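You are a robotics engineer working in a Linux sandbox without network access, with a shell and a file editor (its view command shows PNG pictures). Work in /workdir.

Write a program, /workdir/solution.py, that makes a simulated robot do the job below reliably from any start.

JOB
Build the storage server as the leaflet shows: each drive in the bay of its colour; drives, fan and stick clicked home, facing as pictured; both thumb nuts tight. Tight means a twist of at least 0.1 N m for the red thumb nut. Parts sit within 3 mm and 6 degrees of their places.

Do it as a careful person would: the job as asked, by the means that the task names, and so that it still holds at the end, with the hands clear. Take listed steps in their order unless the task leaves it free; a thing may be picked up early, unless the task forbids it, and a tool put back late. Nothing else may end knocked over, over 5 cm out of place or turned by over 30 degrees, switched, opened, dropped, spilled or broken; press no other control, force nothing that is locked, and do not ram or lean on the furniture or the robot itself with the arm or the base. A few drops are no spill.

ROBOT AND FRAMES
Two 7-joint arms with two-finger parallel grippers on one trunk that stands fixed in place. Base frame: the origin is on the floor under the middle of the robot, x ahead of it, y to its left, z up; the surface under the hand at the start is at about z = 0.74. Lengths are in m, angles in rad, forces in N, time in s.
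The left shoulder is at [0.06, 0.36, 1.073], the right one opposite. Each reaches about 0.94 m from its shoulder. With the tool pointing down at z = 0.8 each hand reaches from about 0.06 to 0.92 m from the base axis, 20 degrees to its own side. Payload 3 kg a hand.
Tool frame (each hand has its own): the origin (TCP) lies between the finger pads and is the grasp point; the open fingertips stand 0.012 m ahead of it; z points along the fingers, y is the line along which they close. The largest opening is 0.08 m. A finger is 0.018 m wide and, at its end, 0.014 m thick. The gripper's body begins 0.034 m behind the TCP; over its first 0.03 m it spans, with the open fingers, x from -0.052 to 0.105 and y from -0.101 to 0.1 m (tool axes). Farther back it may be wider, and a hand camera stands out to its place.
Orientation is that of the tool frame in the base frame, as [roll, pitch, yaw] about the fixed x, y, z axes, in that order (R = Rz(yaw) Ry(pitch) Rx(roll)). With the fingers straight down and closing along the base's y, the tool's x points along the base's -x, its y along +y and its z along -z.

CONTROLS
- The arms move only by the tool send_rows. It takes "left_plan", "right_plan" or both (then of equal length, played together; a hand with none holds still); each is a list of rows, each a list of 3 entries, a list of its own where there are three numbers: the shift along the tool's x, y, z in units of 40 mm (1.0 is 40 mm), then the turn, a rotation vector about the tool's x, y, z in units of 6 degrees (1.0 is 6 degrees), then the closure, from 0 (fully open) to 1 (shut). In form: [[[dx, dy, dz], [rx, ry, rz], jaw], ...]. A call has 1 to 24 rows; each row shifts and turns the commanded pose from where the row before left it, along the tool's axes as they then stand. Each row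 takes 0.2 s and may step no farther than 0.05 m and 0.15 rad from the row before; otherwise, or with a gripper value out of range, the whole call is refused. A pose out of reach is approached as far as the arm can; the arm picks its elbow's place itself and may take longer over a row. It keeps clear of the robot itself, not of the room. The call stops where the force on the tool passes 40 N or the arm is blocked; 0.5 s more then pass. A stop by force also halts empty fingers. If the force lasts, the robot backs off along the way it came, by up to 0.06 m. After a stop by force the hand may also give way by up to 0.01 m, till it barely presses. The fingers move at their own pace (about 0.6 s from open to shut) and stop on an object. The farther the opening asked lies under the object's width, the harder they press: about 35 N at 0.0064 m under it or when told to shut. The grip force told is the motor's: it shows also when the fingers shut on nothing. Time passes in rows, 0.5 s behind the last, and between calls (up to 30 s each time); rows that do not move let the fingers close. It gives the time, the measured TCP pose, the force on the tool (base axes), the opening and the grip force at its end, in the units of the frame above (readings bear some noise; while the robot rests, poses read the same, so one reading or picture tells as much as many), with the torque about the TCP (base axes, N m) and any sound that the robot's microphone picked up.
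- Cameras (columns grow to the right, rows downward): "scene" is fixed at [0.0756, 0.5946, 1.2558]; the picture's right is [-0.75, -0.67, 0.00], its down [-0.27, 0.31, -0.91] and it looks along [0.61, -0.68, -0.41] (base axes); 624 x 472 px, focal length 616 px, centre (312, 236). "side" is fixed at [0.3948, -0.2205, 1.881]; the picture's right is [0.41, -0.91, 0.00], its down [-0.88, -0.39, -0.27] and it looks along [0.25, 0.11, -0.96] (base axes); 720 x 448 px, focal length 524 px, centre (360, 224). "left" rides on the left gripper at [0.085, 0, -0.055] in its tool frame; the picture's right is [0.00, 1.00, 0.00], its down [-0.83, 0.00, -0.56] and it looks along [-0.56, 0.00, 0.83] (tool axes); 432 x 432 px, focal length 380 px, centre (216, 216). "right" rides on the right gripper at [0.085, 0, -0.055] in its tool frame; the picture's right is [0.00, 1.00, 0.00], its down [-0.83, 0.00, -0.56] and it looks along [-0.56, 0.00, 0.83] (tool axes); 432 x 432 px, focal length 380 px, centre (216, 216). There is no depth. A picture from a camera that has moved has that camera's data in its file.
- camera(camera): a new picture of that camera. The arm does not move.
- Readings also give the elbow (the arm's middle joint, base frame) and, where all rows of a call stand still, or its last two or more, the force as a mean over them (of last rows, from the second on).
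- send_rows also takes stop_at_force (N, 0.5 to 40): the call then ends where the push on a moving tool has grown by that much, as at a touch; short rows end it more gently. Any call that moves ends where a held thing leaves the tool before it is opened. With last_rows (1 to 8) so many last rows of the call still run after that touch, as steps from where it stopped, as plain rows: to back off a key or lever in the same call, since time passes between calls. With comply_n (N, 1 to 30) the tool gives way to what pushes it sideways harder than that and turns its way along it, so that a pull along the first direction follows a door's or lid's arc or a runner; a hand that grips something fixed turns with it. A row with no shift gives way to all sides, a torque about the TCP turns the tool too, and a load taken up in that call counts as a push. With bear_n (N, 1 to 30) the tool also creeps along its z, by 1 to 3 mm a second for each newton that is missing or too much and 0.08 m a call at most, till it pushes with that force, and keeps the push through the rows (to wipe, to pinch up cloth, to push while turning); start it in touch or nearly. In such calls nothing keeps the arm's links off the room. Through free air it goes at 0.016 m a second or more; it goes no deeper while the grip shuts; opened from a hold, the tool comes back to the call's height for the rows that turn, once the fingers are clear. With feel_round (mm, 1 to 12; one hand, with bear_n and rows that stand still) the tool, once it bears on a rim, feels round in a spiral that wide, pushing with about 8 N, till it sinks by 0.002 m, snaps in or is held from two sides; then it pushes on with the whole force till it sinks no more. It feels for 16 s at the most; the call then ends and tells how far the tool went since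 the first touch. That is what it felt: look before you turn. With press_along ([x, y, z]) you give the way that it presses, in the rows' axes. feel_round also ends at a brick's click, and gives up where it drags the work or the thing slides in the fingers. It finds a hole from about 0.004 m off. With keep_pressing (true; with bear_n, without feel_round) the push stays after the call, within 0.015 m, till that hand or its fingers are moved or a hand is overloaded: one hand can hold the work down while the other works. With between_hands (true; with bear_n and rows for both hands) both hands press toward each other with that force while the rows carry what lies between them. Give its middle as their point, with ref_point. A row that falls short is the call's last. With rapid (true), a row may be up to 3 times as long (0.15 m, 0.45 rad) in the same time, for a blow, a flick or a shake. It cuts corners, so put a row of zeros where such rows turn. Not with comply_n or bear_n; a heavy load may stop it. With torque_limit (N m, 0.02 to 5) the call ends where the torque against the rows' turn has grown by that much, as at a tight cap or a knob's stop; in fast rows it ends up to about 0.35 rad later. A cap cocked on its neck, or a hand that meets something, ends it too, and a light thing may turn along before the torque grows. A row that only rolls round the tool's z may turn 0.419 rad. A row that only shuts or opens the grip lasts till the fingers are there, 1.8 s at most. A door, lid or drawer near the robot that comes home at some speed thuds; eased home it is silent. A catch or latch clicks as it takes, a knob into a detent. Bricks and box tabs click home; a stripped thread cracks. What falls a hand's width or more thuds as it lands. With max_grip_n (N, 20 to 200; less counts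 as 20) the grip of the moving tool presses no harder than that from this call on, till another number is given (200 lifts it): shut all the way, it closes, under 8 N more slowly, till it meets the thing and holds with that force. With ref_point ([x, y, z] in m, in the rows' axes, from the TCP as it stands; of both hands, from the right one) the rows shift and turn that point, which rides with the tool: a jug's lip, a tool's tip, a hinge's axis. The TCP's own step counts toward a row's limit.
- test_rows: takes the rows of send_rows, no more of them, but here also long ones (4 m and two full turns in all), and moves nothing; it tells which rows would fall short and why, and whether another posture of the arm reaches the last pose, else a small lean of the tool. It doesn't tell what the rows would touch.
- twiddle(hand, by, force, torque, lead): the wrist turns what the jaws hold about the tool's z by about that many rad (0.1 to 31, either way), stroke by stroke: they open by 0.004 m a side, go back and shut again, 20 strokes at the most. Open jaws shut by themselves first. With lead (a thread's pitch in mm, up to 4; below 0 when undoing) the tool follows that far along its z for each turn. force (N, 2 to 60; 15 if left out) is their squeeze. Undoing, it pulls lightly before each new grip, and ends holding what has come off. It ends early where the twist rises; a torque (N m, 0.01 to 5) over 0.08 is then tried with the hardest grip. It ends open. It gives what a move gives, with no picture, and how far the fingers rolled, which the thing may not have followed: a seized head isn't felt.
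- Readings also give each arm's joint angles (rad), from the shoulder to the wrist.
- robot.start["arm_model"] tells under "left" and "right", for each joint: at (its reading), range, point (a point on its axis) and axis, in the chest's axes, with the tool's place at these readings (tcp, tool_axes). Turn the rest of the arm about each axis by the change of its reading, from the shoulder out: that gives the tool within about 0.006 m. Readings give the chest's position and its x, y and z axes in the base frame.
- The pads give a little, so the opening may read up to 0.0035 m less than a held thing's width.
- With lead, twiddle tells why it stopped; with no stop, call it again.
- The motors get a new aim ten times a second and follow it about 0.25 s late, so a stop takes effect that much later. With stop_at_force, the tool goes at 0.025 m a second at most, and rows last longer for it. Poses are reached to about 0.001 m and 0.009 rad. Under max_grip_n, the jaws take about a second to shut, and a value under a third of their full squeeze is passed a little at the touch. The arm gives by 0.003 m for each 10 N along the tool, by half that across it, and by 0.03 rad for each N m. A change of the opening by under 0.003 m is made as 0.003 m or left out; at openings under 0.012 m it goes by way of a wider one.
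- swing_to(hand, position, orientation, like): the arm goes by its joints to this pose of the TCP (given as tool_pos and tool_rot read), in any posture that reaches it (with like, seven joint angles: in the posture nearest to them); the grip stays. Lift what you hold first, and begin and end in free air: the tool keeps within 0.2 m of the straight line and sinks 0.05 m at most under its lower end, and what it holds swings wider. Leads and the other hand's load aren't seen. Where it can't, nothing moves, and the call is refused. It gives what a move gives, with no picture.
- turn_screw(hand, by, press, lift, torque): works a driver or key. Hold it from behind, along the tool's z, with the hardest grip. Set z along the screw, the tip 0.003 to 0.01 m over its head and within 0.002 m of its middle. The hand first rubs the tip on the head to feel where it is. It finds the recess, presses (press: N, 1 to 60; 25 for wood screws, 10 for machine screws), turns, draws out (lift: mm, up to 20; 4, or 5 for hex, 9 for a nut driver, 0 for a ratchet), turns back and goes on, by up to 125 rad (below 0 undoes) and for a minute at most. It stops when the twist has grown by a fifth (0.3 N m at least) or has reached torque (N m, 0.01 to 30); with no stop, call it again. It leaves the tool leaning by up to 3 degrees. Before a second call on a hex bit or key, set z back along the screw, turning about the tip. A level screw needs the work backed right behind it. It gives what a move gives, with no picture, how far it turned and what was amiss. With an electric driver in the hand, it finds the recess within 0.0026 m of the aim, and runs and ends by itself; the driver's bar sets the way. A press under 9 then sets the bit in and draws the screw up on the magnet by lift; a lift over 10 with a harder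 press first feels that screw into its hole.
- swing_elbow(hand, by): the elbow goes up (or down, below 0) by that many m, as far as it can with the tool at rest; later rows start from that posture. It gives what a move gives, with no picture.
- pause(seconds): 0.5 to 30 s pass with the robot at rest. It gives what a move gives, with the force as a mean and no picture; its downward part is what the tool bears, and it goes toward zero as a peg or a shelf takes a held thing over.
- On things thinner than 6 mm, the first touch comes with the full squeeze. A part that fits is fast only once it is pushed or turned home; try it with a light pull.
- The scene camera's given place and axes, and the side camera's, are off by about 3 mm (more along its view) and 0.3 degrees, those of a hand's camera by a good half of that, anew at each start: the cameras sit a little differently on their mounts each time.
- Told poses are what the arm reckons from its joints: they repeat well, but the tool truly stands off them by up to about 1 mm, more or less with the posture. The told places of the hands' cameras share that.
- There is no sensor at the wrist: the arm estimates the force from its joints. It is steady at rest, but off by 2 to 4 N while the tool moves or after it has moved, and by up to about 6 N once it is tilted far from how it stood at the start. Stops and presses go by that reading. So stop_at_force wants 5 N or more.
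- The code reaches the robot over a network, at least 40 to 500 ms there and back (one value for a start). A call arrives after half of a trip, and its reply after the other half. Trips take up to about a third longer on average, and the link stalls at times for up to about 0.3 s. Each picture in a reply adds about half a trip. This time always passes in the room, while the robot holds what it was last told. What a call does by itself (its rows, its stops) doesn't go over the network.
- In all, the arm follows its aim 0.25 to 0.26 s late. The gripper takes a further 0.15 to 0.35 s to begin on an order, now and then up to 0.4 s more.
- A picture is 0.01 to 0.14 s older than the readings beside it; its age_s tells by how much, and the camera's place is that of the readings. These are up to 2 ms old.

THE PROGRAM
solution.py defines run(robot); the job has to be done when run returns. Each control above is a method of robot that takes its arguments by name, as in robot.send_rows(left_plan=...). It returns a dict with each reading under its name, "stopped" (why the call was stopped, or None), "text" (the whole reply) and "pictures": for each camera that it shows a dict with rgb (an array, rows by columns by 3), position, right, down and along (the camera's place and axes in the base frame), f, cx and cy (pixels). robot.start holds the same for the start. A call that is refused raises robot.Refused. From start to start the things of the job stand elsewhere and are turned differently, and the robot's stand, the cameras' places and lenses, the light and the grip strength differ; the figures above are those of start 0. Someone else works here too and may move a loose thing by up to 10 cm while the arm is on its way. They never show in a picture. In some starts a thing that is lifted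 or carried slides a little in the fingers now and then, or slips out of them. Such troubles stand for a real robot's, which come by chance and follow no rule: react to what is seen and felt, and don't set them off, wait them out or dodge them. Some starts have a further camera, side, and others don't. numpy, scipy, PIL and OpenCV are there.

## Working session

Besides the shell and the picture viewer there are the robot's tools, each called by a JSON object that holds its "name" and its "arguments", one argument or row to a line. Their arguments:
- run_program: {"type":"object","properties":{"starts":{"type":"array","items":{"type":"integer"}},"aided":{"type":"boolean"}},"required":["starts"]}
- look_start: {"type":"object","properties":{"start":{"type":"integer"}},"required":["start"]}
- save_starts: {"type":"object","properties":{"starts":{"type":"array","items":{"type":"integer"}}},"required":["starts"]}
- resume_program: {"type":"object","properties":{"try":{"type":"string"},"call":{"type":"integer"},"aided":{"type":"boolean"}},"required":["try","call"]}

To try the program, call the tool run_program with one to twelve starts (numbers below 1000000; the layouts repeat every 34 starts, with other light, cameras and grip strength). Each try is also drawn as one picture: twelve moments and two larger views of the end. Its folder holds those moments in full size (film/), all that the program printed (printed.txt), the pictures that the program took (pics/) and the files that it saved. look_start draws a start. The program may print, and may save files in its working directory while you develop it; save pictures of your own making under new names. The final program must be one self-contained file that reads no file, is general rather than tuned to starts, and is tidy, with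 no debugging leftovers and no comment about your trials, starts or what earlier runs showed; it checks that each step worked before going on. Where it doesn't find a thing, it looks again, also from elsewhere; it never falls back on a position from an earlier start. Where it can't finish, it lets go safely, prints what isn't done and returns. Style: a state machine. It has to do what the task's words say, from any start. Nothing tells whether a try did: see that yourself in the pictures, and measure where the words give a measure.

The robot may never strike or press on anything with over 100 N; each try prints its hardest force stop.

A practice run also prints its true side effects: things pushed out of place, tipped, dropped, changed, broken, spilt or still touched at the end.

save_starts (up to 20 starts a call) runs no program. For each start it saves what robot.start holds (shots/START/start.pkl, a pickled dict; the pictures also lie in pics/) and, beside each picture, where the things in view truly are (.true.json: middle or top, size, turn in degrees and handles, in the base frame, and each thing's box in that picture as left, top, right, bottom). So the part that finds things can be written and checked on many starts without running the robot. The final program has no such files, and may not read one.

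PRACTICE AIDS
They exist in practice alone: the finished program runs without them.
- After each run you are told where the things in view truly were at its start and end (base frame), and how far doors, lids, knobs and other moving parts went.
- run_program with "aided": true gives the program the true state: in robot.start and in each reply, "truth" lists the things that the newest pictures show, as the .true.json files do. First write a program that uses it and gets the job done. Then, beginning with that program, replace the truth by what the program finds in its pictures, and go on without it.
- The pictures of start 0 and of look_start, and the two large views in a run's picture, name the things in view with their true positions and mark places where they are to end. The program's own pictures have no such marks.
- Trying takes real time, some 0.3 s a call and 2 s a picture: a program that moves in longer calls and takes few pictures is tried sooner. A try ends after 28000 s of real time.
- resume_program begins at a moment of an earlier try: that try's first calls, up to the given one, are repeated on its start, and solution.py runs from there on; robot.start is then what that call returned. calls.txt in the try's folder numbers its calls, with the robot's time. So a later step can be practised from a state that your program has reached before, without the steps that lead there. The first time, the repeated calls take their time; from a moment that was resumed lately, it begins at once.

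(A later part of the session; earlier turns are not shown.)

```bash
cd /workdir; cat src/g_job.py
```

```text
# ---------------------------------------------------------------- the job

class State(enum.Enum):
    (SURVEY, CHOOSE, SLIDE, DRAG, PICK, HAND_OVER, CARRY, SET_DOWN, INSERT, REGRIP,
     PRESS, TAMP, SCREW, CHECK, RECOVER, FINISH, DONE) = range(17)


class Step:
    """A place in the chassis, the things that may go there, and how they are made fast.

    The hand lets go short of the place where it would touch a neighbour. Over that goal lies the mouth of a slot
    that the thing is tucked into, and the thing may stand proud by so much before it is made fast. Where the lid
    would hide the place from the hand's camera, the hand first stops at a lookout. All are in mm."""

    def __init__(self, things, position, fastening, proud, any_way=False, short=0.0, mouth=0.0, lookout=(0, 0, 0)):
        self.things, self.seat, self.fastening, self.any_way = things, shift(*np.multiply(position, MM)), fastening, any_way
        self.proud, self.short, self.mouth, self.lookout = proud * MM, short * MM, mouth * MM, np.multiply(lookout, MM)
        self.felt, self.done, self.misses, self.pushes = False, False, 0, 0

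    def fits(self, grip):
        """A nut is screwed on with the hand along its axis."""
        return self.fastening is not State.SCREW or grip.straight


def leaflet_steps(world):
    lid_top = POST_TOP + LID_THICKNESS
    return [*(Step([drive], (x, 0, DECK), State.PRESS, 18) for drive, x in zip(world.drives, BAYS.values())),
            Step([world.fan], (FAN_X, 0, DECK), State.PRESS, 0, short=12, mouth=4),
            Step([world.filter], (FILTER_X, 0, DECK), State.TAMP, 12, mouth=18),
            *(Step(world.panels, (0, y, DECK), State.TAMP, 10, mouth=16) for y in (GROOVE_Y, -GROOVE_Y)),
            Step([world.lid], (0, 0, POST_TOP), None, 3, any_way=True),
            *(Step(world.nuts, (x, 0, lid_top), State.SCREW, 5.9, any_way=True) for x in (POST_X, -POST_X)),
            Step([world.stick], (*PORT, DECK), State.PRESS, 5, lookout=(0, -14, 42))]


def station(x, y, lean, yaw=0):
    """The tool's pose from which its camera looks down on the bench."""
    return shift(x, y, BENCH_Z + 0.56) @ turn(z=yaw * DEG) @ turn(y=-lean * DEG) @ frame(rotation=[[0, -1, 0], [-1, 0, 0], [0, 0, -1]]) @ inverse(CAMERA)


STATIONS = [[station(0.57, 0.3, 10), station(0.57, 0.04, 10), station(0.57, -0.2, 10), station(0.6, -0.42, 10, -15)],
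            [station(0.78, -0.48, 0, -15), station(0.78, -0.25, 0), station(0.78, 0.0, 0), station(0.78, 0.27, 0)]]
NUT_PITCH = 0.8
TWISTS = ((15, 0.2), (15, 0.2), (40, 0.2), (40, 0.18), (40, 0.16), (40, 0.14), (40, 0.14))
PATIENCE = 80
REPEAT_COST = 0.4


def moved(before, after):
    distance, angle = apart(before, after)
    return distance > 12 * MM or angle > 12 * DEG


class Build:
    """The state machine. Each state's method does its part and returns the next state."""

    def __init__(self, robot):
        self.link = Link(robot)
        self.world = World(self.link)
        self.planner = Planner(self.world)
        self.steps = leaflet_steps(self.world)
        self.step = self.thing = self.plan = self.tool = None
        self.aligned = self.unsure = False
        self.keep_out = Boxes()
        self.effort = self.surveys = 0

    def run(self):
        state = State.SURVEY
        while state is not State.DONE:
            self.effort += 1
            if self.effort > 2 * PATIENCE:
                state = State.FINISH
            try:
                state = getattr(self, state.name.lower())()
            except Trouble as trouble:
                print(f"{state.name}: {trouble}")
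                self.effort += 5
                state = State.RECOVER

    # ------------------------------------------------------------ moves

    def travel(self, arm, goal):
        if arm.wandered > (1.2 if self.world.load(arm) else 0.6):
            self.park(arm)
        self.go(arm, goal)

    def go(self, arm, goal):
        if sum(apart(arm.pose, goal)) > 5 * MM:
            arm.way_out = UP
            poses = self.planner.route(arm, goal)
            stopped = arm.follow(poses) if poses else "no free way"
            if stopped or moved(arm.pose, goal):
                raise Trouble(f"the {arm.side} hand did not arrive: {stopped}")

    def skim(self, thing, goal):
        """Carries the thing close over the others until the tool is over the goal, if there is such a way. Returns whether it did."""
        arm = thing.carrier
        route = self.planner.low_route(thing, held(thing), arm.pose, goal)
        ways = ([raised(pose, extra) for pose in route.poses] for extra in (0, 0.015, 0.04))
        poses = next((way for way in ways if self.planner.room(arm, way) > 2 * MM), None)
        if not poses:
            return False
        poses, arm.way_out = [arm.pose, *arm.chain.between(arm.pose, poses[0], 0.012), *poses[1:]], UP
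        summit = len(poses) - int(np.argmax([round(pose[2, 3], 4) for pose in poses[::-1]]))
        stopped = arm.follow(poses[1:summit]) or arm.follow(poses[summit:], stop_at_force=12)
        self.feel_load(arm)
        if stopped:
            raise Trouble(f"the {arm.side} hand did not get through: {stopped}")
        return True

    def park(self, arm):
        goal = shift(0.45, -0.5 * arm.chain.sign, BENCH_Z + 0.38) @ DOWN
        if moved(arm.pose, goal):
            self.go(arm, goal)
        if arm.wandered > 0.3:
            arm.straighten()

    def rise(self, arm):
        """Lifts the hand over the things the way it came, gently at first."""
        height = above(arm.pose, self.planner.riding(arm))[2, 3] - arm.pose[2, 3]
        if height > 5 * MM:
            clear, top = (raised(arm.pose, by, arm.way_out) for by in (min(0.04, height), height))
            stopped = arm.follow(arm.chain.between(arm.pose, clear, 0.006) + arm.chain.between(clear, top, 0.02))
            self.feel_load(arm)
            if stopped and stopped != OUT_OF_REACH:
                raise Trouble(f"the {arm.side} hand could not rise: {stopped}")

    def descend(self, arm, goal, force=8, step=0.012, up=UP):
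        """Goes over the goal and down to it, stopping at a touch. Returns the height that is left."""
        over, arm.way_out = raised(goal, arm.pose[2, 3] - goal[2, 3], up), up
        arm.follow(arm.chain.between(arm.pose, over, 0.012) + [over] + arm.chain.between(over, goal, step), stop_at_force=force)
        self.feel_load(arm)
        return arm.pose[2, 3] - goal[2, 3]

    def come_down(self, arm, goal, force=8, up=UP):
        if self.descend(arm, goal, force, up=up) > 3 * MM:
            raise Trouble(f"the {arm.side} hand met something on its way down")

    def feel_load(self, arm):
        load = self.world.load(arm)
        if load and arm.empty:
            raise Trouble(f"the {load.name} slipped out")

    def reach_for(self, thing, arm, grip):
        """Brings the open hand down round the thing and shuts it. Returns False if the thing had moved."""
        world, planned = self.world, thing.pose
        grip.cost += REPEAT_COST
        self.park(world.other(arm))
        obstacles = world.solids(thing, world.bench, world.rack)
        arm.opening = grip.release
        for opening in np.clip(grip.width + np.array([12, 20]) * MM, grip.release, FULL_OPENING):
            hand = arm.hand(opening).at(planned @ grip.approach)
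            if not grip.roll and hand.gap(obstacles) > 4 * MM and lowest(hand) > BENCH_Z - MM:
                arm.opening = opening
        self.travel(arm, above(planned @ grip.approach, arm.hand()))
        for lift in (0.04, 0.0):
            view = world.picture(arm)
            if view.frames(view.project((thing.pose @ grip.pose)[:3, 3])[0], 30):
                if not world.locate(thing, [view]) or moved(planned, thing.pose):
                    self.rise(arm)
                    return False
            if grip.snug and not lift:
                self.straddle(thing, arm, thing.pose @ grip.pose)
            else:
                up = grip.way_out(thing.pose)
                self.come_down(arm, shift(*lift * up) @ thing.pose @ grip.approach, 10, up)
        self.take(thing, arm, grip)
        return True

    def straddle(self, thing, arm, tool):
        """Gets the jaws round a thing as wide as their opening.

        With the hand rolled a little, one finger feels the thing's top. The other, beside it, shoves it into line."""
        up = max(np.r_[thing.pose[:3, :3].T, -thing.pose[:3, :3].T], key=lambda axis: axis[2])
        obstacles = self.world.solids(thing, self.world.bench)
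        side = max((1, -1), key=lambda side: thing.solid.at(shift(*0.004 * up - 0.012 * side * tool[:3, 1])).gap(obstacles))
        across = side * tool[:3, 1]
        tip = min(place(tool, [(x, side * FULL_OPENING / 2, FINGERTIP) for x in (-9 * MM, 9 * MM)]), key=lambda point: point @ up)
        depth = ((thing.solid.corners() - tip) @ up).max() / MM

        def pose(out, under, roll=1.5):
            return shift(*tip + (out * across + (depth - under) * up) * MM) @ turn(*roll * DEG * np.cross(up, across)) @ shift(*-tip) @ tool

        def under():
            return depth - (place(arm.pose @ inverse(tool), tip) - tip) @ up / MM

        self.come_down(arm, pose(2.5, -4))
        self.descend(arm, pose(2.5, 7), 5, 1 * MM)
        touch = under()
        for start, end in ((2.5, -4), (-4, -6), (-6, -8), (-8, -10)):
            arm.creep([pose(start, touch - 1), pose(end, touch - 1), pose(end - 0.5, touch + 1), pose(end - 0.5, depth, 0)], 34)
            if under() > touch + min(4, 0.45 * depth):
                break

    def tuck(self, thing, goal, step):
        """Lowers a long thing into its slot. One corner goes in first and finds the slot's end, then the rest swings down.

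        Of a panel it is the corner under the hand, whose place is known best."""
        arm, tool, mouth = thing.carrier, inverse(thing.local), step.mouth
        half = thing.shape.solid.half[0] * [1, 1, 0]
        corner = np.sign(tool[:3, 3]) * half * (half == half.max()) * (1 if thing in self.world.panels else -1)
        along, across = unit(corner), unit(np.cross(UP, corner))

        def pose(inside, height, aside=0, tilt=8.3 * DEG):
            return goal @ shift(*corner + (aside * across - inside * along) * MM + height * UP) @ turn(*tilt * across) @ shift(*-corner) @ tool

        slack = 1.5 * (step.misses % 3)
        sway, beyond = 0.012 * half.max() / MM + slack / 3, 0.7 + 0.013 * half.max() / MM + slack
        path = [pose(4 + slack, mouth + under * MM, side * sway) for under, side in ((3, 0), (0, 0), (-1.5, 1), (-3, -1), (-5, 1), (-9, 0))]
        arm.creep(path + [pose(-beyond, mouth - 9 * MM), pose(-beyond, max(mouth - 12 * MM, 0), tilt=0)], 20)

    def take(self, thing, arm, grip):
        arm.set_opening(max(grip.width - 8 * MM, 0))
        if not -min(4 * MM, 0.6 * grip.width) < arm.gap - grip.width < 2.5 * MM + 0.012 * abs(grip.roll):
            arm.set_opening(min(max(arm.gap, grip.width) + 10 * MM, FULL_OPENING))
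            raise Trouble(f"the {arm.side} hand missed the {thing.name}")
        arm.width = grip.width
        miss = (inverse(arm.pose) @ thing.pose @ grip.approach)[:3, 3] * [1, 0, 1]
        askew = thing.fallen and not thing.poise and not square(thing.pose)
        thing.play = np.array([2.5 * MM, 2 * MM, 3 * DEG] if askew else [1.2 * MM, 0.1 * MM, 0.4 * DEG + min(thing.shape.lean, DEG)])
        thing.carrier, thing.local = arm, shift(*miss) @ inverse(grip.pose)

    def let_go(self, arm):
        thing = self.world.load(arm)
        thing.put(thing.pose)
        arm.set_opening(loose(arm.width))

    def over_top(self, thing, arm, grip, height):
        """Brings the shut fingertips this high over the thing's top."""
        self.park(self.world.other(arm))
        arm.opening = 0.0
        self.travel(arm, above(thing.pose @ grip.pose, arm.hand()))
        self.descend(arm, raised(thing.pose @ grip.pose, height), up=grip.way_out(thing.pose))

    def over_seated(self, thing):
        """Gets ready to press on a thing in the chassis. Returns the arm and its pose in touch with the seated thing."""
        self.step.pushes += 1
        holds = self.planner.holds(thing, raised(thing.pose, 2 * MM), self.planner.every_hold(thing.presses))
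        if not holds:
            raise Trouble(f"no way to press the {thing.name}")
        _, arm, grip = holds[0]
        self.over_top(thing, arm, grip, self.step.short + 6 * MM)
        return arm, thing.pose @ grip.pose

    def find_chassis(self, views):
        """Measures the chassis anew. If its edges are in sight but not where they were, it has to be looked for."""
        self.unsure = 0 < self.world.refine(self.world.chassis, views) <= FAIR_SHARE
        if self.unsure:
            raise Trouble("the chassis has moved")

    def seat(self, thing):
        """Takes the thing to be in the place of this step, whichever way round it was put there."""
        seats = [self.world.chassis.pose @ self.step.seat @ spin for spin in thing.alike]
        thing.put(min(seats, key=lambda seat: sum(apart(seat, thing.pose))), self.world.chassis)

    def arrange(self, thing, step):
        """Plans how the thing gets to the step's place or, with no step, out of the way. Returns the state that begins it."""
        planner, arm = self.planner, thing.carrier
        self.thing, self.step = thing, step
        goals = []
        if step:
            spins = thing.alike if step.any_way or thing.fallen and thing is self.world.stick else thing.alike[:1]
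            goals = [raised(self.world.chassis.pose @ step.seat @ spin, step.short) for spin in spins]

        def carry(starts):
            return planner.carry(thing, starts, goals, step, self.keep_out)

        self.plan = carry([held(thing)] if arm else planner.grasps(thing))
        if self.plan:
            return State.PICK if not arm else State.HAND_OVER if self.plan.second else State.CARRY
        if arm:
            return self.put_back(thing)
        self.plan = planner.haul(thing, carry)
        return State.DRAG

    def put_back(self, thing):
        """A held thing that can't go on returns to where it was taken or to a free place, to be taken another way."""
        self.effort += 5
        self.plan = self.planner.direct(thing, [held(thing)], [thing.origin]) or self.planner.righting(thing, [held(thing)], self.keep_out)
        if not self.plan:
            raise Trouble(f"no way to move the {thing.name}")
        return State.CARRY

    # ------------------------------------------------------------ states

    def survey(self):
        """Looks over the bench, and again from other places while something is missing."""
        world, views = self.world, []
        aside = (0, 0.05, -0.05)[self.surveys % 3]
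        self.surveys += 1
        for stations in STATIONS:
            for pose in stations:
                arm = world.arms[int(pose[1, 3] < -0.1)]
                if not world.load(arm):
                    self.park(world.other(arm))
                    arm.opening = 0.05 if arm.camera_offset is None else FULL_OPENING
                    self.travel(arm, shift(0, aside, -abs(aside)) @ pose)
                    views.append(world.picture(arm))
            world.chassis.lost, self.unsure = world.chassis.lost or self.unsure, False
            missing = [thing.name for thing in world.things if thing.lost and not world.locate(thing, views)]
            if not missing:
                return State.CHOOSE
        raise Trouble(f"not found: {', '.join(missing)}")

    def choose(self):
        """Decides what is to be moved next."""
        world, planner = self.world, self.planner
        if any(map(world.load, world.arms)):
            if self.effort > PATIENCE:
                return self.put_back(self.thing)
            return State.SURVEY if self.unsure else self.arrange(self.thing, self.step)
        if self.effort > PATIENCE:
            return State.FINISH
        if self.unsure or any(thing.lost for thing in world.things):
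            return State.SURVEY
        distance, angle = apart(world.chassis.pose, planner.stand())
        if not self.aligned and distance < 15 * MM and angle < 5 * DEG:
            self.aligned, self.effort = True, 0
        if not self.aligned:
            self.plan, blockers, swept = planner.slide_path()
            self.keep_out = Boxes.joined([SERVER.at(planner.stand()), swept])
            return self.arrange(blockers[0], None) if blockers else State.SLIDE
        self.keep_out = SERVER.at(world.chassis.pose)
        for nut in () if world.lid.carrier else planner.stranded(self.keep_out):
            with contextlib.suppress(Trouble):
                return self.arrange(nut, None)
        steps = [step for step in self.steps if not step.done]
        if not steps:
            return State.FINISH
        for step in sorted((step for step in steps if step.things[0] in world.drives), key=lambda step: not step.things[0].fallen):
            with contextlib.suppress(Trouble):
                return self.arrange(step.things[0], step)
        step = steps[0]
        seat = world.chassis.pose @ step.seat
        return self.arrange(min((thing for thing in step.things if thing.carrier is None), key=lambda thing: apart(thing.pose, seat)[0]), step)

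    def drag(self):
        """Slides a thing that can't be gripped where it lies to a better place, under the shut fingertips."""
        (_, arm, grip), way = self.plan
        self.effort += 8
        self.over_top(self.thing, arm, grip, 6 * MM)
        arm.creep([raised(arm.pose, -0.014)], 6)
        pressing = raised(arm.pose, -3 * MM)
        arm.follow([pressing, *arm.chain.between(pressing, shift(*way) @ pressing, 5 * MM)], stop_at_force=25)
        self.thing.put(shift(*(arm.pose - pressing)[:2, 3]) @ self.thing.pose)
        self.rise(arm)
        self.world.locate(self.thing, [self.world.picture(arm)])
        return State.CHOOSE

    def slide(self):
        """Slides the chassis toward its stand, holding it by a bay and taking some of its weight."""
        chassis = self.world.chassis
        (_, arm, grip), poses = self.planner.slide_hold(self.plan)
        if self.reach_for(chassis, arm, grip):
            steps = [inverse(a @ grip.pose) @ b @ grip.pose for a, b in zip(poses, poses[1:])]
            stopped = arm.follow(list(itertools.accumulate(steps, np.matmul, initial=raised(arm.pose, 4 * MM))))
            self.let_go(arm)
            self.rise(arm)
            self.world.locate(chassis, [self.world.picture(arm)])
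            if stopped:
                raise Trouble(f"the chassis stuck: {stopped}")
        return State.CHOOSE

    def pick(self):
        """Takes the thing and tries it with a light pull. One that holds fast in its place has clicked or is on its thread."""
        thing, step, (_, arm, grip) = self.thing, self.step, self.plan.first
        if not self.reach_for(thing, arm, grip):
            return State.CHOOSE
        thing.origin, start = thing.pose, arm.pose
        in_place = step and step.fastening in (State.PRESS, State.SCREW) and apart(thing.pose, self.world.chassis.pose @ step.seat)[0] < 6 * MM
        arm.way_out = arm.way_out if grip.along_fingers else UP
        fast = arm.creep([raised(start, LIFT, arm.way_out)], 9 if in_place else 25)
        self.feel_load(arm)
        if thing.fallen and thing in self.world.panels:
            return self.missed()
        if not fast:
            return State.HAND_OVER if self.plan.second else State.CARRY
        self.descend(arm, start)
        if in_place and step.fastening is State.SCREW:
            return State.SCREW
        self.let_go(arm)
        self.rise(arm)
        if not in_place:
            raise Trouble(f"the {thing.name} is stuck")
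        step.felt = True
        self.seat(thing)
        return State.CHECK

    def hand_over(self):
        world, thing = self.world, self.thing
        giver, (_, taker, grip) = thing.carrier, self.plan.second
        self.rise(giver)
        self.travel(giver, self.plan.meeting @ inverse(thing.local))
        world.gauge(thing, [world.picture(giver)])
        taker.opening = min(grip.width + 12 * MM, FULL_OPENING)
        self.travel(taker, thing.pose @ grip.pose @ shift(z=-0.06))
        view = world.picture(taker)
        seen, _ = fit(thing.shape, thing.pose, [view], Boxes(), thing.shape.middle(thing.pose), [2 * MM] * 3 + [1 * DEG] * 3)
        if taker.follow(taker.chain.between(taker.pose, seen @ grip.pose @ shift(z=-0.04), 0.012)
                        + [seen @ grip.pose @ shift(z=z) for z in np.linspace(-0.04, 0, 5)], stop_at_force=8):
            raise Trouble("the hands met at the handover")
        thing.put(seen, giver)
        self.take(thing, taker, grip)
        giver.set_opening(loose(giver.width))
        giver.follow([giver.pose @ shift(z=-back) for back in np.r_[np.arange(0.003, 0.025, 0.003), 0.04, 0.06, 0.08]])
        self.feel_load(taker)
        world.gauge(thing, [world.picture(taker)])
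        self.park(giver)
        return State.CHOOSE

    def carry(self):
        """Brings the thing just over its goal and measures both. Panels, whose tilt in the fingers can't be seen, go high."""
        world, thing, step = self.world, self.thing, self.plan.final and self.step
        arm, chassis, goal = thing.carrier, world.chassis, self.plan.goal
        seat, planned, entry = inverse(chassis.pose) @ goal, goal @ inverse(thing.local), self.planner.entry(thing, goal)
        self.park(world.other(arm))
        lookout = chassis.pose[:3, :3] @ step.lookout if step else np.zeros(3)
        if thing in world.panels or not self.skim(thing, shift(*lookout) @ raised(planned, entry)):
            self.rise(arm)
            over = above(shift(*lookout) @ planned, self.planner.riding(arm))
            if not self.planner.route(arm, over):
                return self.put_back(thing)
            self.travel(arm, over)
        for near in (False,) if lookout.any() else (False, True):
            views = [world.picture(arm)]
            self.feel_load(arm)
            world.gauge(thing, views)
            if step and thing is not world.lid:
                self.find_chassis(views)
                goal = chassis.pose @ seat
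            self.tool = goal @ inverse(thing.local)
            if moved(planned, self.tool):
                self.rise(arm)
                return State.CHOOSE
            if not near and self.descend(arm, raised(self.tool, entry)) > 3 * MM:
                return self.missed()
        return State.INSERT if step else State.SET_DOWN

    def missed(self):
        """The held thing met something too early."""
        if self.step:
            self.step.misses += 1
            if self.thing in self.world.panels:
                return State.REGRIP
        raise Trouble(f"the {self.thing.name} did not reach its place")

    def set_down(self):
        arm = self.thing.carrier
        self.descend(arm, raised(self.tool, -3 * MM), 9, 2 * MM)
        self.let_go(arm)
        self.thing.fallen |= not square(self.thing.pose)
        self.rise(arm)
        self.world.locate(self.thing, [self.world.picture(arm)])
        return State.CHOOSE

    def insert(self):
        """Lowers the thing into its place, feeling for the opening if it has to."""
        thing, step, arm, tool = self.thing, self.step, self.thing.carrier, self.tool
        self.link.clicked, step.pushes = False, 0
        if step.mouth:
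            self.tuck(thing, tool @ thing.local, step)
        left = self.descend(arm, raised(tool, -3 * MM), 9, 2 * MM) - 3 * MM
        if left > step.proud and not step.mouth:
            arm.send([np.eye(4)] * 2, bear_n=8, feel_round=5, press_along=(-UP @ arm.pose[:3, :3]).tolist())
            self.feel_load(arm)
            left = arm.pose[2, 3] - tool[2, 3]
        pushed = step.fastening is State.PRESS and not step.short and not self.link.clicked
        if left > step.proud or pushed and left < MM:
            return self.missed()
        if step.fastening is State.SCREW:
            return State.SCREW
        if pushed:
            self.descend(arm, raised(tool, -10 * MM), 34, 1 * MM)
        step.felt = step.fastening is State.PRESS and self.link.clicked
        self.let_go(arm)
        self.seat(thing)
        self.rise(arm)
        return step.fastening if step.fastening and not step.felt else State.CHECK

    def regrip(self):
        """Stands a panel, which may have slid in the fingers unseen, on the deck beside its groove and takes it anew."""
        thing, arm = self.thing, self.thing.carrier
        grip = min(thing.grips, key=lambda grip: sum(apart(grip.pose, inverse(thing.local))))
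        self.effort += 5
        self.rise(arm)
        stand = self.plan.goal @ shift(y=9 * MM * np.sign(self.step.seat[1, 3]))
        self.descend(arm, raised(stand @ grip.pose, 0.03))
        self.descend(arm, raised(stand @ grip.pose, -4 * MM), 14, 2 * MM)
        self.let_go(arm)
        thing.put(stand)
        self.descend(arm, stand @ grip.pose)
        self.take(thing, arm, grip)
        self.rise(arm)
        return State.CHOOSE

    def press(self):
        """Presses the thing down with the shut fingertips, ever more firmly, until it snaps home."""
        arm, goal = self.over_seated(self.thing)
        for force, pace in ((34, 1 * MM), (40, 2 * MM)):
            if not self.link.clicked:
                self.descend(arm, raised(goal, -16 * MM), force, pace)
        self.step.felt = self.link.clicked
        self.rise(arm)
        return State.CHECK

    def tamp(self):
        """Presses lightly on the thing's top and feels that it is where it should be."""
        arm, goal = self.over_seated(self.thing)
        self.step.felt = abs(self.descend(arm, raised(goal, -6 * MM), 14, 1.5 * MM) - 6 * MM) < 2.5 * MM
        self.rise(arm)
        return State.CHECK

    def screw(self):
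        """Runs the nut down its stud until the twist rises."""
        arm = self.thing.carrier
        self.seat(self.thing)
        arm.exact, arm.opening = None, 0.03
        for squeeze, torque in TWISTS:
            why = self.link.call("twiddle", hand=arm.side, by=20, force=squeeze, torque=torque, lead=NUT_PITCH)["text"].partition("stopped:")[2]
            if why:
                break
        self.step.felt = "torque asked" in why
        self.rise(arm)
        return State.CHECK

    def check(self):
        """The step is done if the thing was felt to go home and isn't seen elsewhere. Else it is pressed again, or counts as loose."""
        world, thing, step = self.world, self.thing, self.step
        arm = min(world.arms, key=lambda arm: apart(arm.pose, thing.pose)[0])
        views = [world.picture(arm)]
        if step.fastening:
            world.refine(world.chassis, views)
        seat = thing.pose
        thing.fallen, thing.origin = bool(step.fastening) and not step.felt, seat
        seen = thing not in world.panels and world.locate(thing, views)
        step.felt |= seen and not step.fastening
        in_place = not seen or apart(seat, thing.pose)[0] < step.short + 9 * MM and thing.pose[2, 2] > np.cos(7 * DEG)
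        if in_place and (step.felt or step.fastening in (State.PRESS, State.TAMP) and step.pushes < 2):
            thing.put(seat, world.chassis)
            if not step.felt:
                return step.fastening
            if thing is world.lid:
                world.merge_lid()
            step.done, self.effort = True, 0
            return State.CHOOSE
        thing.carrier, thing.local, step.felt = None, thing.pose, False
        raise Trouble(f"the {thing.name} is not home")

    def recover(self):
        """Frees the hands. A thing that slipped out has to be found again."""
        world = self.world
        for arm in world.arms:
            load = world.load(arm)
            if load and (arm.empty or load is world.chassis):
                self.let_go(arm)
                load.lost, load.fallen = True, load is not world.chassis
                load.seat = self.step and self.step.seat
            self.rise(arm)
        return State.CHECK if self.step and not self.step.done and self.thing.carrier is world.chassis else State.CHOOSE

    def finish(self):
        """Sets down whatever is still held, clears the hands and tells what is left undone."""
        for arm in self.world.arms:
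            with contextlib.suppress(Trouble):
                if self.world.load(arm):
                    self.descend(arm, raised(arm.pose, BENCH_Z - lowest(self.planner.riding(arm).at(arm.pose))), 15)
                    self.let_go(arm)
                self.rise(arm)
                self.park(arm)
        undone = [step.things[0].name for step in self.steps if not step.done]
        print(f"Not done: {', '.join(undone)}" if undone else "The server is built.")
        return State.DONE


def run(robot):
    Build(robot).run()
```

```bash
cd /workdir; cat src/e_world.py
```

```text
# ---------------------------------------------------------------- how the things lie and are held

def loose(width):
    """The least opening that frees a thing of this width."""
    return min(max(width + 4 * MM, 13 * MM), FULL_OPENING)


class Grip:
    """The tool's pose in a thing's frame, with the width between the jaws.

    To reach farther the hand may come rolled; the thing then swings into line as it is lifted.
    To get into a corner it may come and go along its fingers."""

    def __init__(self, pose, width, cost=0.0, roll=0.0, along_fingers=False):
        self.pose, self.width, self.cost, self.roll, self.along_fingers = pose, width, cost, roll, along_fingers
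        self.approach = pose @ turn(x=roll)
        self.snug = width > FULL_OPENING - MM
        self.straight = pose[2, 2] < -np.cos(4 * DEG)
        self.release = loose(width + 0.03 * abs(roll)) if width else 0.0

    def way_out(self, pose):
        """The way up from a thing in this pose: along the fingers, or the steepest one along the gripped faces."""
        _, closing, fingers = (pose @ self.pose)[:3, :3].T
        return -fingers if self.along_fingers else unit(UP - closing[2] * closing)


def pinches(points, closing, approach, width, tilts, cost=0.0, rolls=(0,)):
    """Grips at points in mm. They close along one direction and come along another, tilted about the first."""
    grips = []
    for point, tilt, roll, sign in itertools.product(points, tilts, rolls, (1, -1)):
        y = sign * np.array(closing, float)
        z = place(turn(*np.multiply(closing, tilt * DEG)), approach)
        grips.append(Grip(frame(np.multiply(point, MM), np.transpose([np.cross(y, z), y, z])), width * MM, cost + abs(tilt) / 40, roll * DEG))
    return grips


def rim_pinches(closing, half, heights, inset, width):
    """Grips on the faces of an upright plate, all round its rim."""
    along, (low, high) = np.cross(UP, closing), heights
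    sides = [(side * along, [side * (half - inset) * along + z * UP for z in np.linspace(low + 10, high - 10, 4)]) for side in (1, -1)]
    ends = [(way, [side * (half - 10) * along + z * UP for side in (-1, 0, 1)]) for way, z in ((UP, high - inset), (-UP, low + inset))]
    return [grip for outward, points in sides + ends for grip in pinches(points, closing, -outward, width, TILTS, 1)]


def flat_pinches(width, thickness, heights, tilts=(0, 15, -15, 30, -30)):
    """Grips across a plate that lies on either face, with the fingertips just over what it lies on."""
    return [grip for side, z, tilt in itertools.product((1, -1), heights, tilts)
            for grip in pinches([(side * (0.9 - thickness / 2 + 12 * np.cos(tilt * DEG) + 9.3 * abs(np.sin(tilt * DEG))), 0, z)], Y, -side * X, width, [tilt])]


def lying(shape, up):
    """The pose at the base's axis in which the thing rests on the bench with this direction of its own upward."""
    side = np.cross(up, UP)
    tipped = turn(*(side * np.pi / 2 if side.any() else [np.pi * (up[2] < 0), 0, 0]))
    corners = shape.solid.at(tipped).corners().reshape(-1, 3)
    middle = (corners.min(0) + corners.max(0)) / 2
    return shift(-middle[0], -middle[1], BENCH_Z - corners[:, 2].min()) @ tipped


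PLATE = 4 * MM
FACING = -90 * DEG
HALF_TURN = [np.eye(4), turn(z=np.pi)]
ANY_TURN = [turn(z=k * 15 * DEG) for k in range(24)]
FAN_TURNS = [shift(z=0.04) @ turn(x=k * np.pi / 2) @ shift(z=-0.04) for k in range(4)]
NUT_FLIP = shift(z=0.015) @ turn(x=np.pi)
TILTS = (0, 15, -15, 30, -30, 45, -45)


class Thing:
    """A thing on the bench. Its pose is kept relative to its carrier: a hand, the chassis or nothing.

    Its rescues are further grips, for when it has fallen. A small thing has a poise, which tells how it tips when let go."""

    def __init__(self, name, shape, rests=(), yaws=(), alike=(np.eye(4),), grips=(), rescues=(), turns=(np.eye(4),), presses=(),
                 sure=0.6, stands=True, poise=None):
        self.name, self.shape, self.yaws, self.alike = name, shape, yaws, alike
        self.presses, self.sure, self.stands, self.poise = presses, sure, stands, poise
        self.rests = [lying(shape, up) for up in rests]
        self.upright = lying(shape, UP)
        self.grips, self.rescues = ([Grip(spin @ grip.pose, grip.width, grip.cost, grip.roll) for grip in group if self.takes(grip) for spin in turns]
                                    for group in (grips, rescues))
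        if poise:
            self.rescues = [Grip(grip.pose, grip.width, grip.cost + 0.5, along_fingers=True) for grip in self.grips + self.rescues]
        self.carrier, self.local, self.play = None, turn(z=FACING), np.zeros(3)
        self.origin = self.seat = None
        self.lost, self.fallen = True, False

    def takes(self, grip):
        """Whether the hand is clear of the thing itself in this grip."""
        solid = self.shape.solid.at(inverse(grip.approach))
        return PALM.gap(solid) > 3 * MM and finger_boxes(max(grip.release, grip.width + 4 * MM)).gap(solid) > MM

    @property
    def pose(self):
        return self.local if self.carrier is None else self.carrier.pose @ self.local

    @property
    def solid(self):
        return self.shape.solid.at(self.pose)

    def put(self, pose, carrier=None):
        self.carrier, self.lost = carrier, False
        self.local = pose if carrier is None else inverse(carrier.pose) @ pose


def make_fixtures():
    quarters = FACING + np.arange(4) * np.pi / 2
    return [Thing("bench", bench_shape(), yaws=FACING + np.arange(-6, 6.1, 0.5) * DEG),
            Thing("leaflet", leaflet_shape(), yaws=FACING + np.arange(-25, 26) * DEG, sure=0.4),
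            Thing("rack", rack_shape(), yaws=quarters, sure=0.55),
            Thing("panel rack", panel_rack_shape(), yaws=quarters[:2], alike=HALF_TURN)]


def make_chassis():
    bays = [grip for x in BAYS.values() for z, tilts in ((58, [0]), (60, TILTS[1:3]), (61, TILTS[3:5]))
            for grip in pinches([(x, 0, z)], Y, -UP, 77.2, tilts, abs(x) / 60)]
    chassis = Thing("chassis", chassis_shape(), [UP], grips=bays, sure=0.55)
    chassis.grips += pinches([(FAN_X + 14.4, y, 45) for y in (-28, 28)], X, -UP, 3, TILTS[1:5])
    return chassis


def make_drive(colour):
    across = flat_pinches(70, 15, (22, 40, 62, 86), TILTS) + pinches([(0, 0, 22)], Y, UP, 70, TILTS, 1)
    return Thing(f"{colour} drive", drive_shape(colour), [UP, X, -X, Y, -Y], sure=0.52,
                 grips=pinches([(0, 0, 86)], Y, -UP, 70, TILTS), rescues=across + rim_pinches(X, 35, (10, 100), 8, 15),
                 presses=pinches([(0, 0, 112)], Y, -UP, 0, TILTS[:5]))


def make_fan():
    edges = [grip for side in (1, -1) for x, tilts in ((10.5, [0]), (12, TILTS[1:3]), (14, TILTS[3:5]))
             for z in (40, 31, 49)[:3 if any(tilts) else 1] for grip in pinches([(side * x, 0, z)], Y, -side * X, 80, tilts, abs(z - 40) / 20)]
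    deep = pinches([(0, 0, 68)], X, -UP, 25, TILTS[:3]) + pinches([(0, 0, 74)], X, -UP, 25, [0], 0.5)
    shallow = [grip for y in (26, -26) for z, tilts in ((84, [0]), (86, TILTS[1:3])) for grip in pinches([(0, y, z)], X, -UP, 25, tilts, 0.3)]
    corners = [grip for side in (1, -1) for grip in pinches([(0, side * 38, 78)], X, -UP, 25, (-side * 27, -side * 36, -side * 45), 1.5)]
    return Thing("fan", fan_shape(), [X, UP, -X], alike=FAN_TURNS, sure=0.65,
                 grips=edges + deep + shallow + corners, turns=FAN_TURNS,
                 presses=pinches([(0, 0, 92)], Y, -UP, 0, [0]) + pinches([(0, 0, 95)], X, -UP, 0, TILTS[1:5]))


def make_filter():
    return Thing("dust filter", filter_shape(), [UP, X], alike=HALF_TURN, sure=0.45, stands=False,
                 grips=pinches([(0, 24, 90), (0, -24, 90)], X, -UP, 6, TILTS),
                 rescues=flat_pinches(80, 6, (20, 40)) + rim_pinches(X, 40, (0, 96), 3, 6),
                 presses=pinches([(0, 0, 108)], X, -UP, 0, [0]) + pinches([(0, 0, 108)], Y, -UP, 0, [0]))


def make_panel():
    return Thing("side panel", panel_shape(), [Y], alike=HALF_TURN, sure=0.3, stands=False,
                 grips=pinches([(72, 0, 96), (-72, 0, 96)], Y, -UP, 3, TILTS[:5]),
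                 presses=pinches([(0, 0, 114)], Y, -UP, 0, [0]))


def make_lid():
    tilts = (*TILTS[:5], 38, -38)
    return Thing("lid", lid_shape(Shape("grey")), [UP], yaws=np.arange(0, 180, 3) * DEG, alike=HALF_TURN, sure=0.55,
                 grips=pinches([(0, 0, 22)], Y, -UP, 16, tilts) + pinches([(22, 0, 22), (-22, 0, 22)], Y, -UP, 16, tilts, 1)
                 + pinches([(x, 0, 26) for x in (-22, 0, 22)], Y, -UP, 16, tilts, 3, rolls=(14, -14)))


def make_nut():
    upright = [grip for z, tilt in ((13.5, 0), (15.7, 15), (16.2, 23), (16.7, 30), (16.7, 36))
               for grip in pinches([(0, 0, z)], Y, -UP, 17.6, {tilt, -tilt})]
    slanted = [grip for side in (1, -1) for z, tilts in ((15.7, (45, 63)), (7.5, [90]), (-0.7, (135, 153)))
               for grip in pinches([(side * 7.6, 0, z)], Y, -UP, 17.6, np.multiply(side, tilts), 1.5)]
    by_its_ends = [grip for side in (1, -1) for grip in pinches([(side * 7.5, 0, 7.5)], UP, -side * X, 15, [0], 3)]
    return Thing("thumb nut", nut_shape(), [UP, X, -UP], alike=ANY_TURN, sure=0.65, poise=nut_poise,
                 grips=upright + slanted, rescues=by_its_ends + pinches([(0, 0, -0.7)], Y, UP, 17.6, TILTS[:3], 5), turns=ANY_TURN[:12])


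def nut_poise(pose):
    """Let go in this pose, a nut tips upright (1), onto its side (0), onto its cap (-1) or any way (-2)."""
    up = pose[2, 2]
    return up if up > 0.85 or abs(up) < 0.4 or up < -0.95 else -2


def make_stick():
    flat = [grip for side in (1, -1) for grip in pinches([(0, side * 11.6, 35)], X, -UP, 18, (-side * 45, -side * 50), 1)]
    quarter, endwise = turn(z=np.pi / 2), shift(z=0.021) @ turn(x=np.pi / 2)
    lying_grips = [(quarter, 18, 9, 27), (np.eye(4), 9, 18, 27), (quarter @ endwise, 42, 9, 0), (endwise, 42, 18, 0)]
    return Thing("boot stick", stick_shape(), [UP, Y, X], alike=HALF_TURN, sure=0.25, stands=False, poise=stick_poise,
                 grips=pinches([(0, 0, 35)], X, -UP, 18, (0, 15, -15, 33, -33, 45, -45)) + flat,
                 rescues=[Grip(way @ grip.pose, grip.width, grip.cost) for way, width, thickness, z in lying_grips
                          for grip in flat_pinches(width, thickness, [z], (0, 15, -15, 25, -25, 45, -45))],
                 presses=pinches([(0, 1, 57)], X, -UP, 0, [33]) + pinches([(0, -1, 57)], X, -UP, 0, [-33]))


def stick_poise(pose):
    """Let go in this pose, the stick tips flat (1), stays on its edge (0) or goes any way (-2)."""
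    flat = abs(pose[2, 1])
    return flat if abs(pose[2, 2]) < 0.2 and not 0.2 < flat < 0.7 else -2


# ---------------------------------------------------------------- what is known of the bench

FAIR_SHARE = 0.2


class World:
    """Both arms and all things, kept up to date from the hands' cameras."""

    def __init__(self, link):
        self.link = link
        self.arms = [Arm(link, side) for side in SIDES]
        self.bench, self.leaflet, self.rack, self.panel_rack = self.fixtures = make_fixtures()
        self.chassis, self.fan, self.filter, self.lid, self.stick = make_chassis(), make_fan(), make_filter(), make_lid(), make_stick()
        self.drives = [make_drive(colour) for colour in BAYS]
        self.panels, self.nuts = [make_panel(), make_panel()], [make_nut(), make_nut()]
        self.things = [self.bench, self.leaflet, self.chassis, self.lid, self.panel_rack, *self.drives, self.filter, self.stick,
                       self.rack, *self.panels, self.fan, *self.nuts]
        self.before_nuts = [*self.drives, self.fan, self.filter, *self.panels, self.lid]
        self.parts = [*self.before_nuts, *self.nuts, self.stick]

    def other(self, arm):
        return self.arms[arm is self.arms[0]]

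    def load(self, arm):
        return next((thing for thing in self.things if thing.carrier is arm), None)

    def known(self, without):
        return [thing for thing in self.things if not thing.lost and thing not in without]

    def solids(self, *without):
        return Boxes.joined(thing.solid for thing in self.known(without))

    def opaques(self, *without):
        beyond = [] if self.bench.lost or self.bench in without else [BEYOND_BENCH.at(self.bench.pose)]
        return Boxes.joined(beyond + [thing.shape.opaque.at(thing.pose) for thing in self.known(without)])

    def merge_lid(self):
        """From now on the lid, which hides most of the chassis, is seen as a part of it."""
        self.chassis.shape, self.lid.shape.opaque = server_shape(), Boxes()

    def picture(self, arm):
        picture = self.link.call("camera", camera=arm.side)["pictures"][arm.side]
        arm.exact = camera_pose(picture) @ inverse(CAMERA)
        if arm.camera_offset is None:
            fingers = View(picture, CAMERA, Boxes())
            found, _ = fit(finger_shape(arm.gap), np.eye(4), [fingers], Boxes(), CAMERA, [1.5 * MM, 1.5 * MM, 3 * MM] + [0.01 * DEG] * 3)
            arm.camera_offset = shift(*-found[:3, 3])
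        blockers = Boxes.joined([finger_boxes(arm.gap).grown(MM).at(arm.pose), self.other(arm).body()])
        return View(picture, arm.pose @ arm.camera_offset @ CAMERA, blockers)

    def guesses(self, thing, views, depths):
        """Groups of poses at which to look for the thing. The first is where it is expected; one that slipped may be back or home."""
        expected = thing.origin if thing.lost else thing.pose
        home = [self.chassis.pose @ thing.seat] if thing.lost and thing.seat is not None else []
        yield [] if expected is None else [self.supported(thing, expected), *home]
        taken = Boxes.joined(rival.solid for rival in self.known([thing, *self.fixtures])).grown(4 * MM)

        def vacant(poses):
            return [pose for pose in poses if taken.clear_of(thing.shape.middle(pose))]

        if thing in self.panels and not self.panel_rack.lost:
            yield vacant(self.panel_slots())
        levels = [0] + [top - BENCH_Z for _, top in self.plates(thing) if thing.fallen and top > BENCH_Z + 0.01]
        for level, rest in itertools.product(levels, thing.rests if thing.shape.colour != "any" else ()):
            poses = colour_guesses(thing.shape, raised(rest, level), views, taken, depths)
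            poses = vacant(self.supported(thing, pose) for pose in poses if abs(self.footing(thing, pose)) < 7 * MM)
            for spin in ANY_TURN[::2] if thing in self.nuts and abs(rest[2, 2]) < 0.5 else ANY_TURN[:1]:
                yield [thing.shape.middle(pose) @ spin @ inverse(thing.shape.middle(pose)) @ pose for pose in poses]
        if len(thing.yaws):
            yield vacant(outline_guesses(thing.shape, thing.yaws, views, depths))

    def panel_slots(self):
        return [self.panel_rack.pose @ shift(0, y * MM, PLATE) for y in PANEL_SLOTS]

    def plates(self, thing):
        """The flat parts on which this thing could lie, each with the height of its top."""
        bases = [base for base in self.known([thing]) if base in (self.rack, self.panel_rack, self.chassis, self.lid)]
        plates = [base.solid.part(0) for base in bases if thing not in (*self.fixtures, self.chassis)]
        return [(plate, plate.centre[0, 2] + plate.half[0, 2]) for plate in plates]

    def footing(self, thing, pose):
        """How far the thing has to rise to rest on the bench or on the plates under it."""
        corners = thing.shape.solid.at(pose).corners().reshape(-1, 3)
        feet = corners + (corners.mean(0) - corners) * [0.3, 0.3, 0]
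        floor = np.full(len(feet), BENCH_Z + PLATE * (self.rack.lost and thing in (*self.drives, self.filter, self.stick)))
        for plate, top in self.plates(thing):
            over = (plate.distance(feet * [1, 1, 0] + plate.centre * UP) == 0) & (feet[:, 2] > top - 7 * MM)
            floor = np.maximum(floor, top * over)
        return (floor - feet[:, 2]).max()

    def supported(self, thing, pose, views=()):
        """The pose, set on what is under it if it is nearly there: along the line of sight, or else upright."""
        if thing is self.bench:
            return shift(*pose[:2, 3], BENCH_Z) @ turn(z=heading(pose))
        rise = self.footing(thing, pose)
        way = unit(views[0].eye - thing.shape.middle(pose)[:3, 3]) if len(views) == 1 else UP
        return shift(*rise * way / max(way[2], 0.5)) @ pose if abs(rise) < 7 * MM and (square(pose) or not thing.fallen or thing in self.nuts) else pose

    def locate(self, thing, views):
        """Finds the thing in the pictures, where it was or anywhere else. Returns whether it did.

        The first good match counts, or the best of all for a nut or a thing that has fallen."""
        if thing in self.panels and not thing.lost and self.chassis.solid.gap(thing.solid) < 0:
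            return True
        others = self.opaques(thing)
        depths = [view.open_depth(others) for view in views]
        twins = Boxes.joined(twin.solid for twin in self.known([thing]) if twin.name == thing.name)
        pose, mark = None, thing.sure
        for rank, guesses in enumerate(self.guesses(thing, views, depths)):
            match = best_fit(thing.shape, guesses, views, others, depths, rank == 0, thing.fallen)
            if match[1] > mark and twins.clear_of(thing.shape.middle(match[0])) and (pose is None or thing.fallen or apart(match[0], pose)[0] < 0.025):
                pose, mark = match[0], match[1] + 0.03 * (rank == 0)
            if pose is not None and not thing.fallen and thing not in self.nuts:
                break
        if thing in self.parts and len(views) > (1 if thing.fallen else 4) and (pose is None or thing.fallen and not thing.poise):
            guesses = tumbled_guesses(thing.shape, views, depths, [(other.shape, other.pose) for other in self.known([thing])], others)
            match = best_fit(thing.shape, guesses, views, others, depths, False, True)
            if match[1] > mark + 0.02 and twins.clear_of(thing.shape.middle(match[0])):
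                pose, thing.fallen = match[0], True
        if pose is None:
            thing.lost = True
            return False
        if thing is not self.chassis:
            pose = self.supported(thing, pose, views)
        if thing in self.panels and not self.panel_rack.lost:
            self.refine(self.panel_rack, views)
            pose = next((slot for slot in self.panel_slots() if apart(slot, pose)[0] < 0.025), pose)
        if thing in self.nuts:
            ends = sorted((pose, pose @ NUT_FLIP), key=lambda end: end[:3, 2] @ thing.pose[:3, 2] < -0.5)
            pose = max(ends, key=lambda end: hole_match(end, views, others))
            pose = pose @ turn(z=heading(inverse(pose) @ thing.pose))
        likes = sorted((pose @ spin for spin in thing.alike), key=lambda like: apart(like, thing.pose)[1])
        thing.put(max(likes, key=lambda like: blade_match(like, views, others)) if thing is self.fan else likes[0])
        return True

    def refine(self, thing, views, distance=1.5 * MM):
        """Corrects a resting thing's pose by a little. Returns the share of its edges that were found."""
        shape = thing.shape
        pose, share = fit(shape, self.supported(thing, thing.pose), views, self.opaques(thing), shape.middle(thing.pose), shape.doubt(distance))
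        if share > FAIR_SHARE:
            thing.put(pose if thing is self.chassis else self.supported(thing, pose, views))
        return share

    def gauge(self, thing, views):
        """Measures how a thing sits in the hand, as it was gripped or slid. Returns the share of its edges that were found."""
        arm, others = thing.carrier, self.opaques(thing)
        if thing in self.panels or all(others.hit(view.eye, thing.pose[None, :3, 3] - view.eye)[0] < 1 for view in views):
            return 0.0
        plays = [thing.play, (6 * MM, 6 * MM, 8 * DEG)]
        firm, slid = (fit(thing.shape, thing.pose, views, others, arm.pose, [x, 0.3 * MM, z, 0.3 * DEG, swivel, 0.4 * DEG]) for x, z, swivel in plays)
        pose, share = slid if slid[1] > max(firm[1] + 0.1, thing.sure) else firm
        thing.put(pose, arm)
        thing.play = np.minimum(thing.play, [0.3 * MM, 0.1 * MM, 0.3 * DEG])
        return share
```

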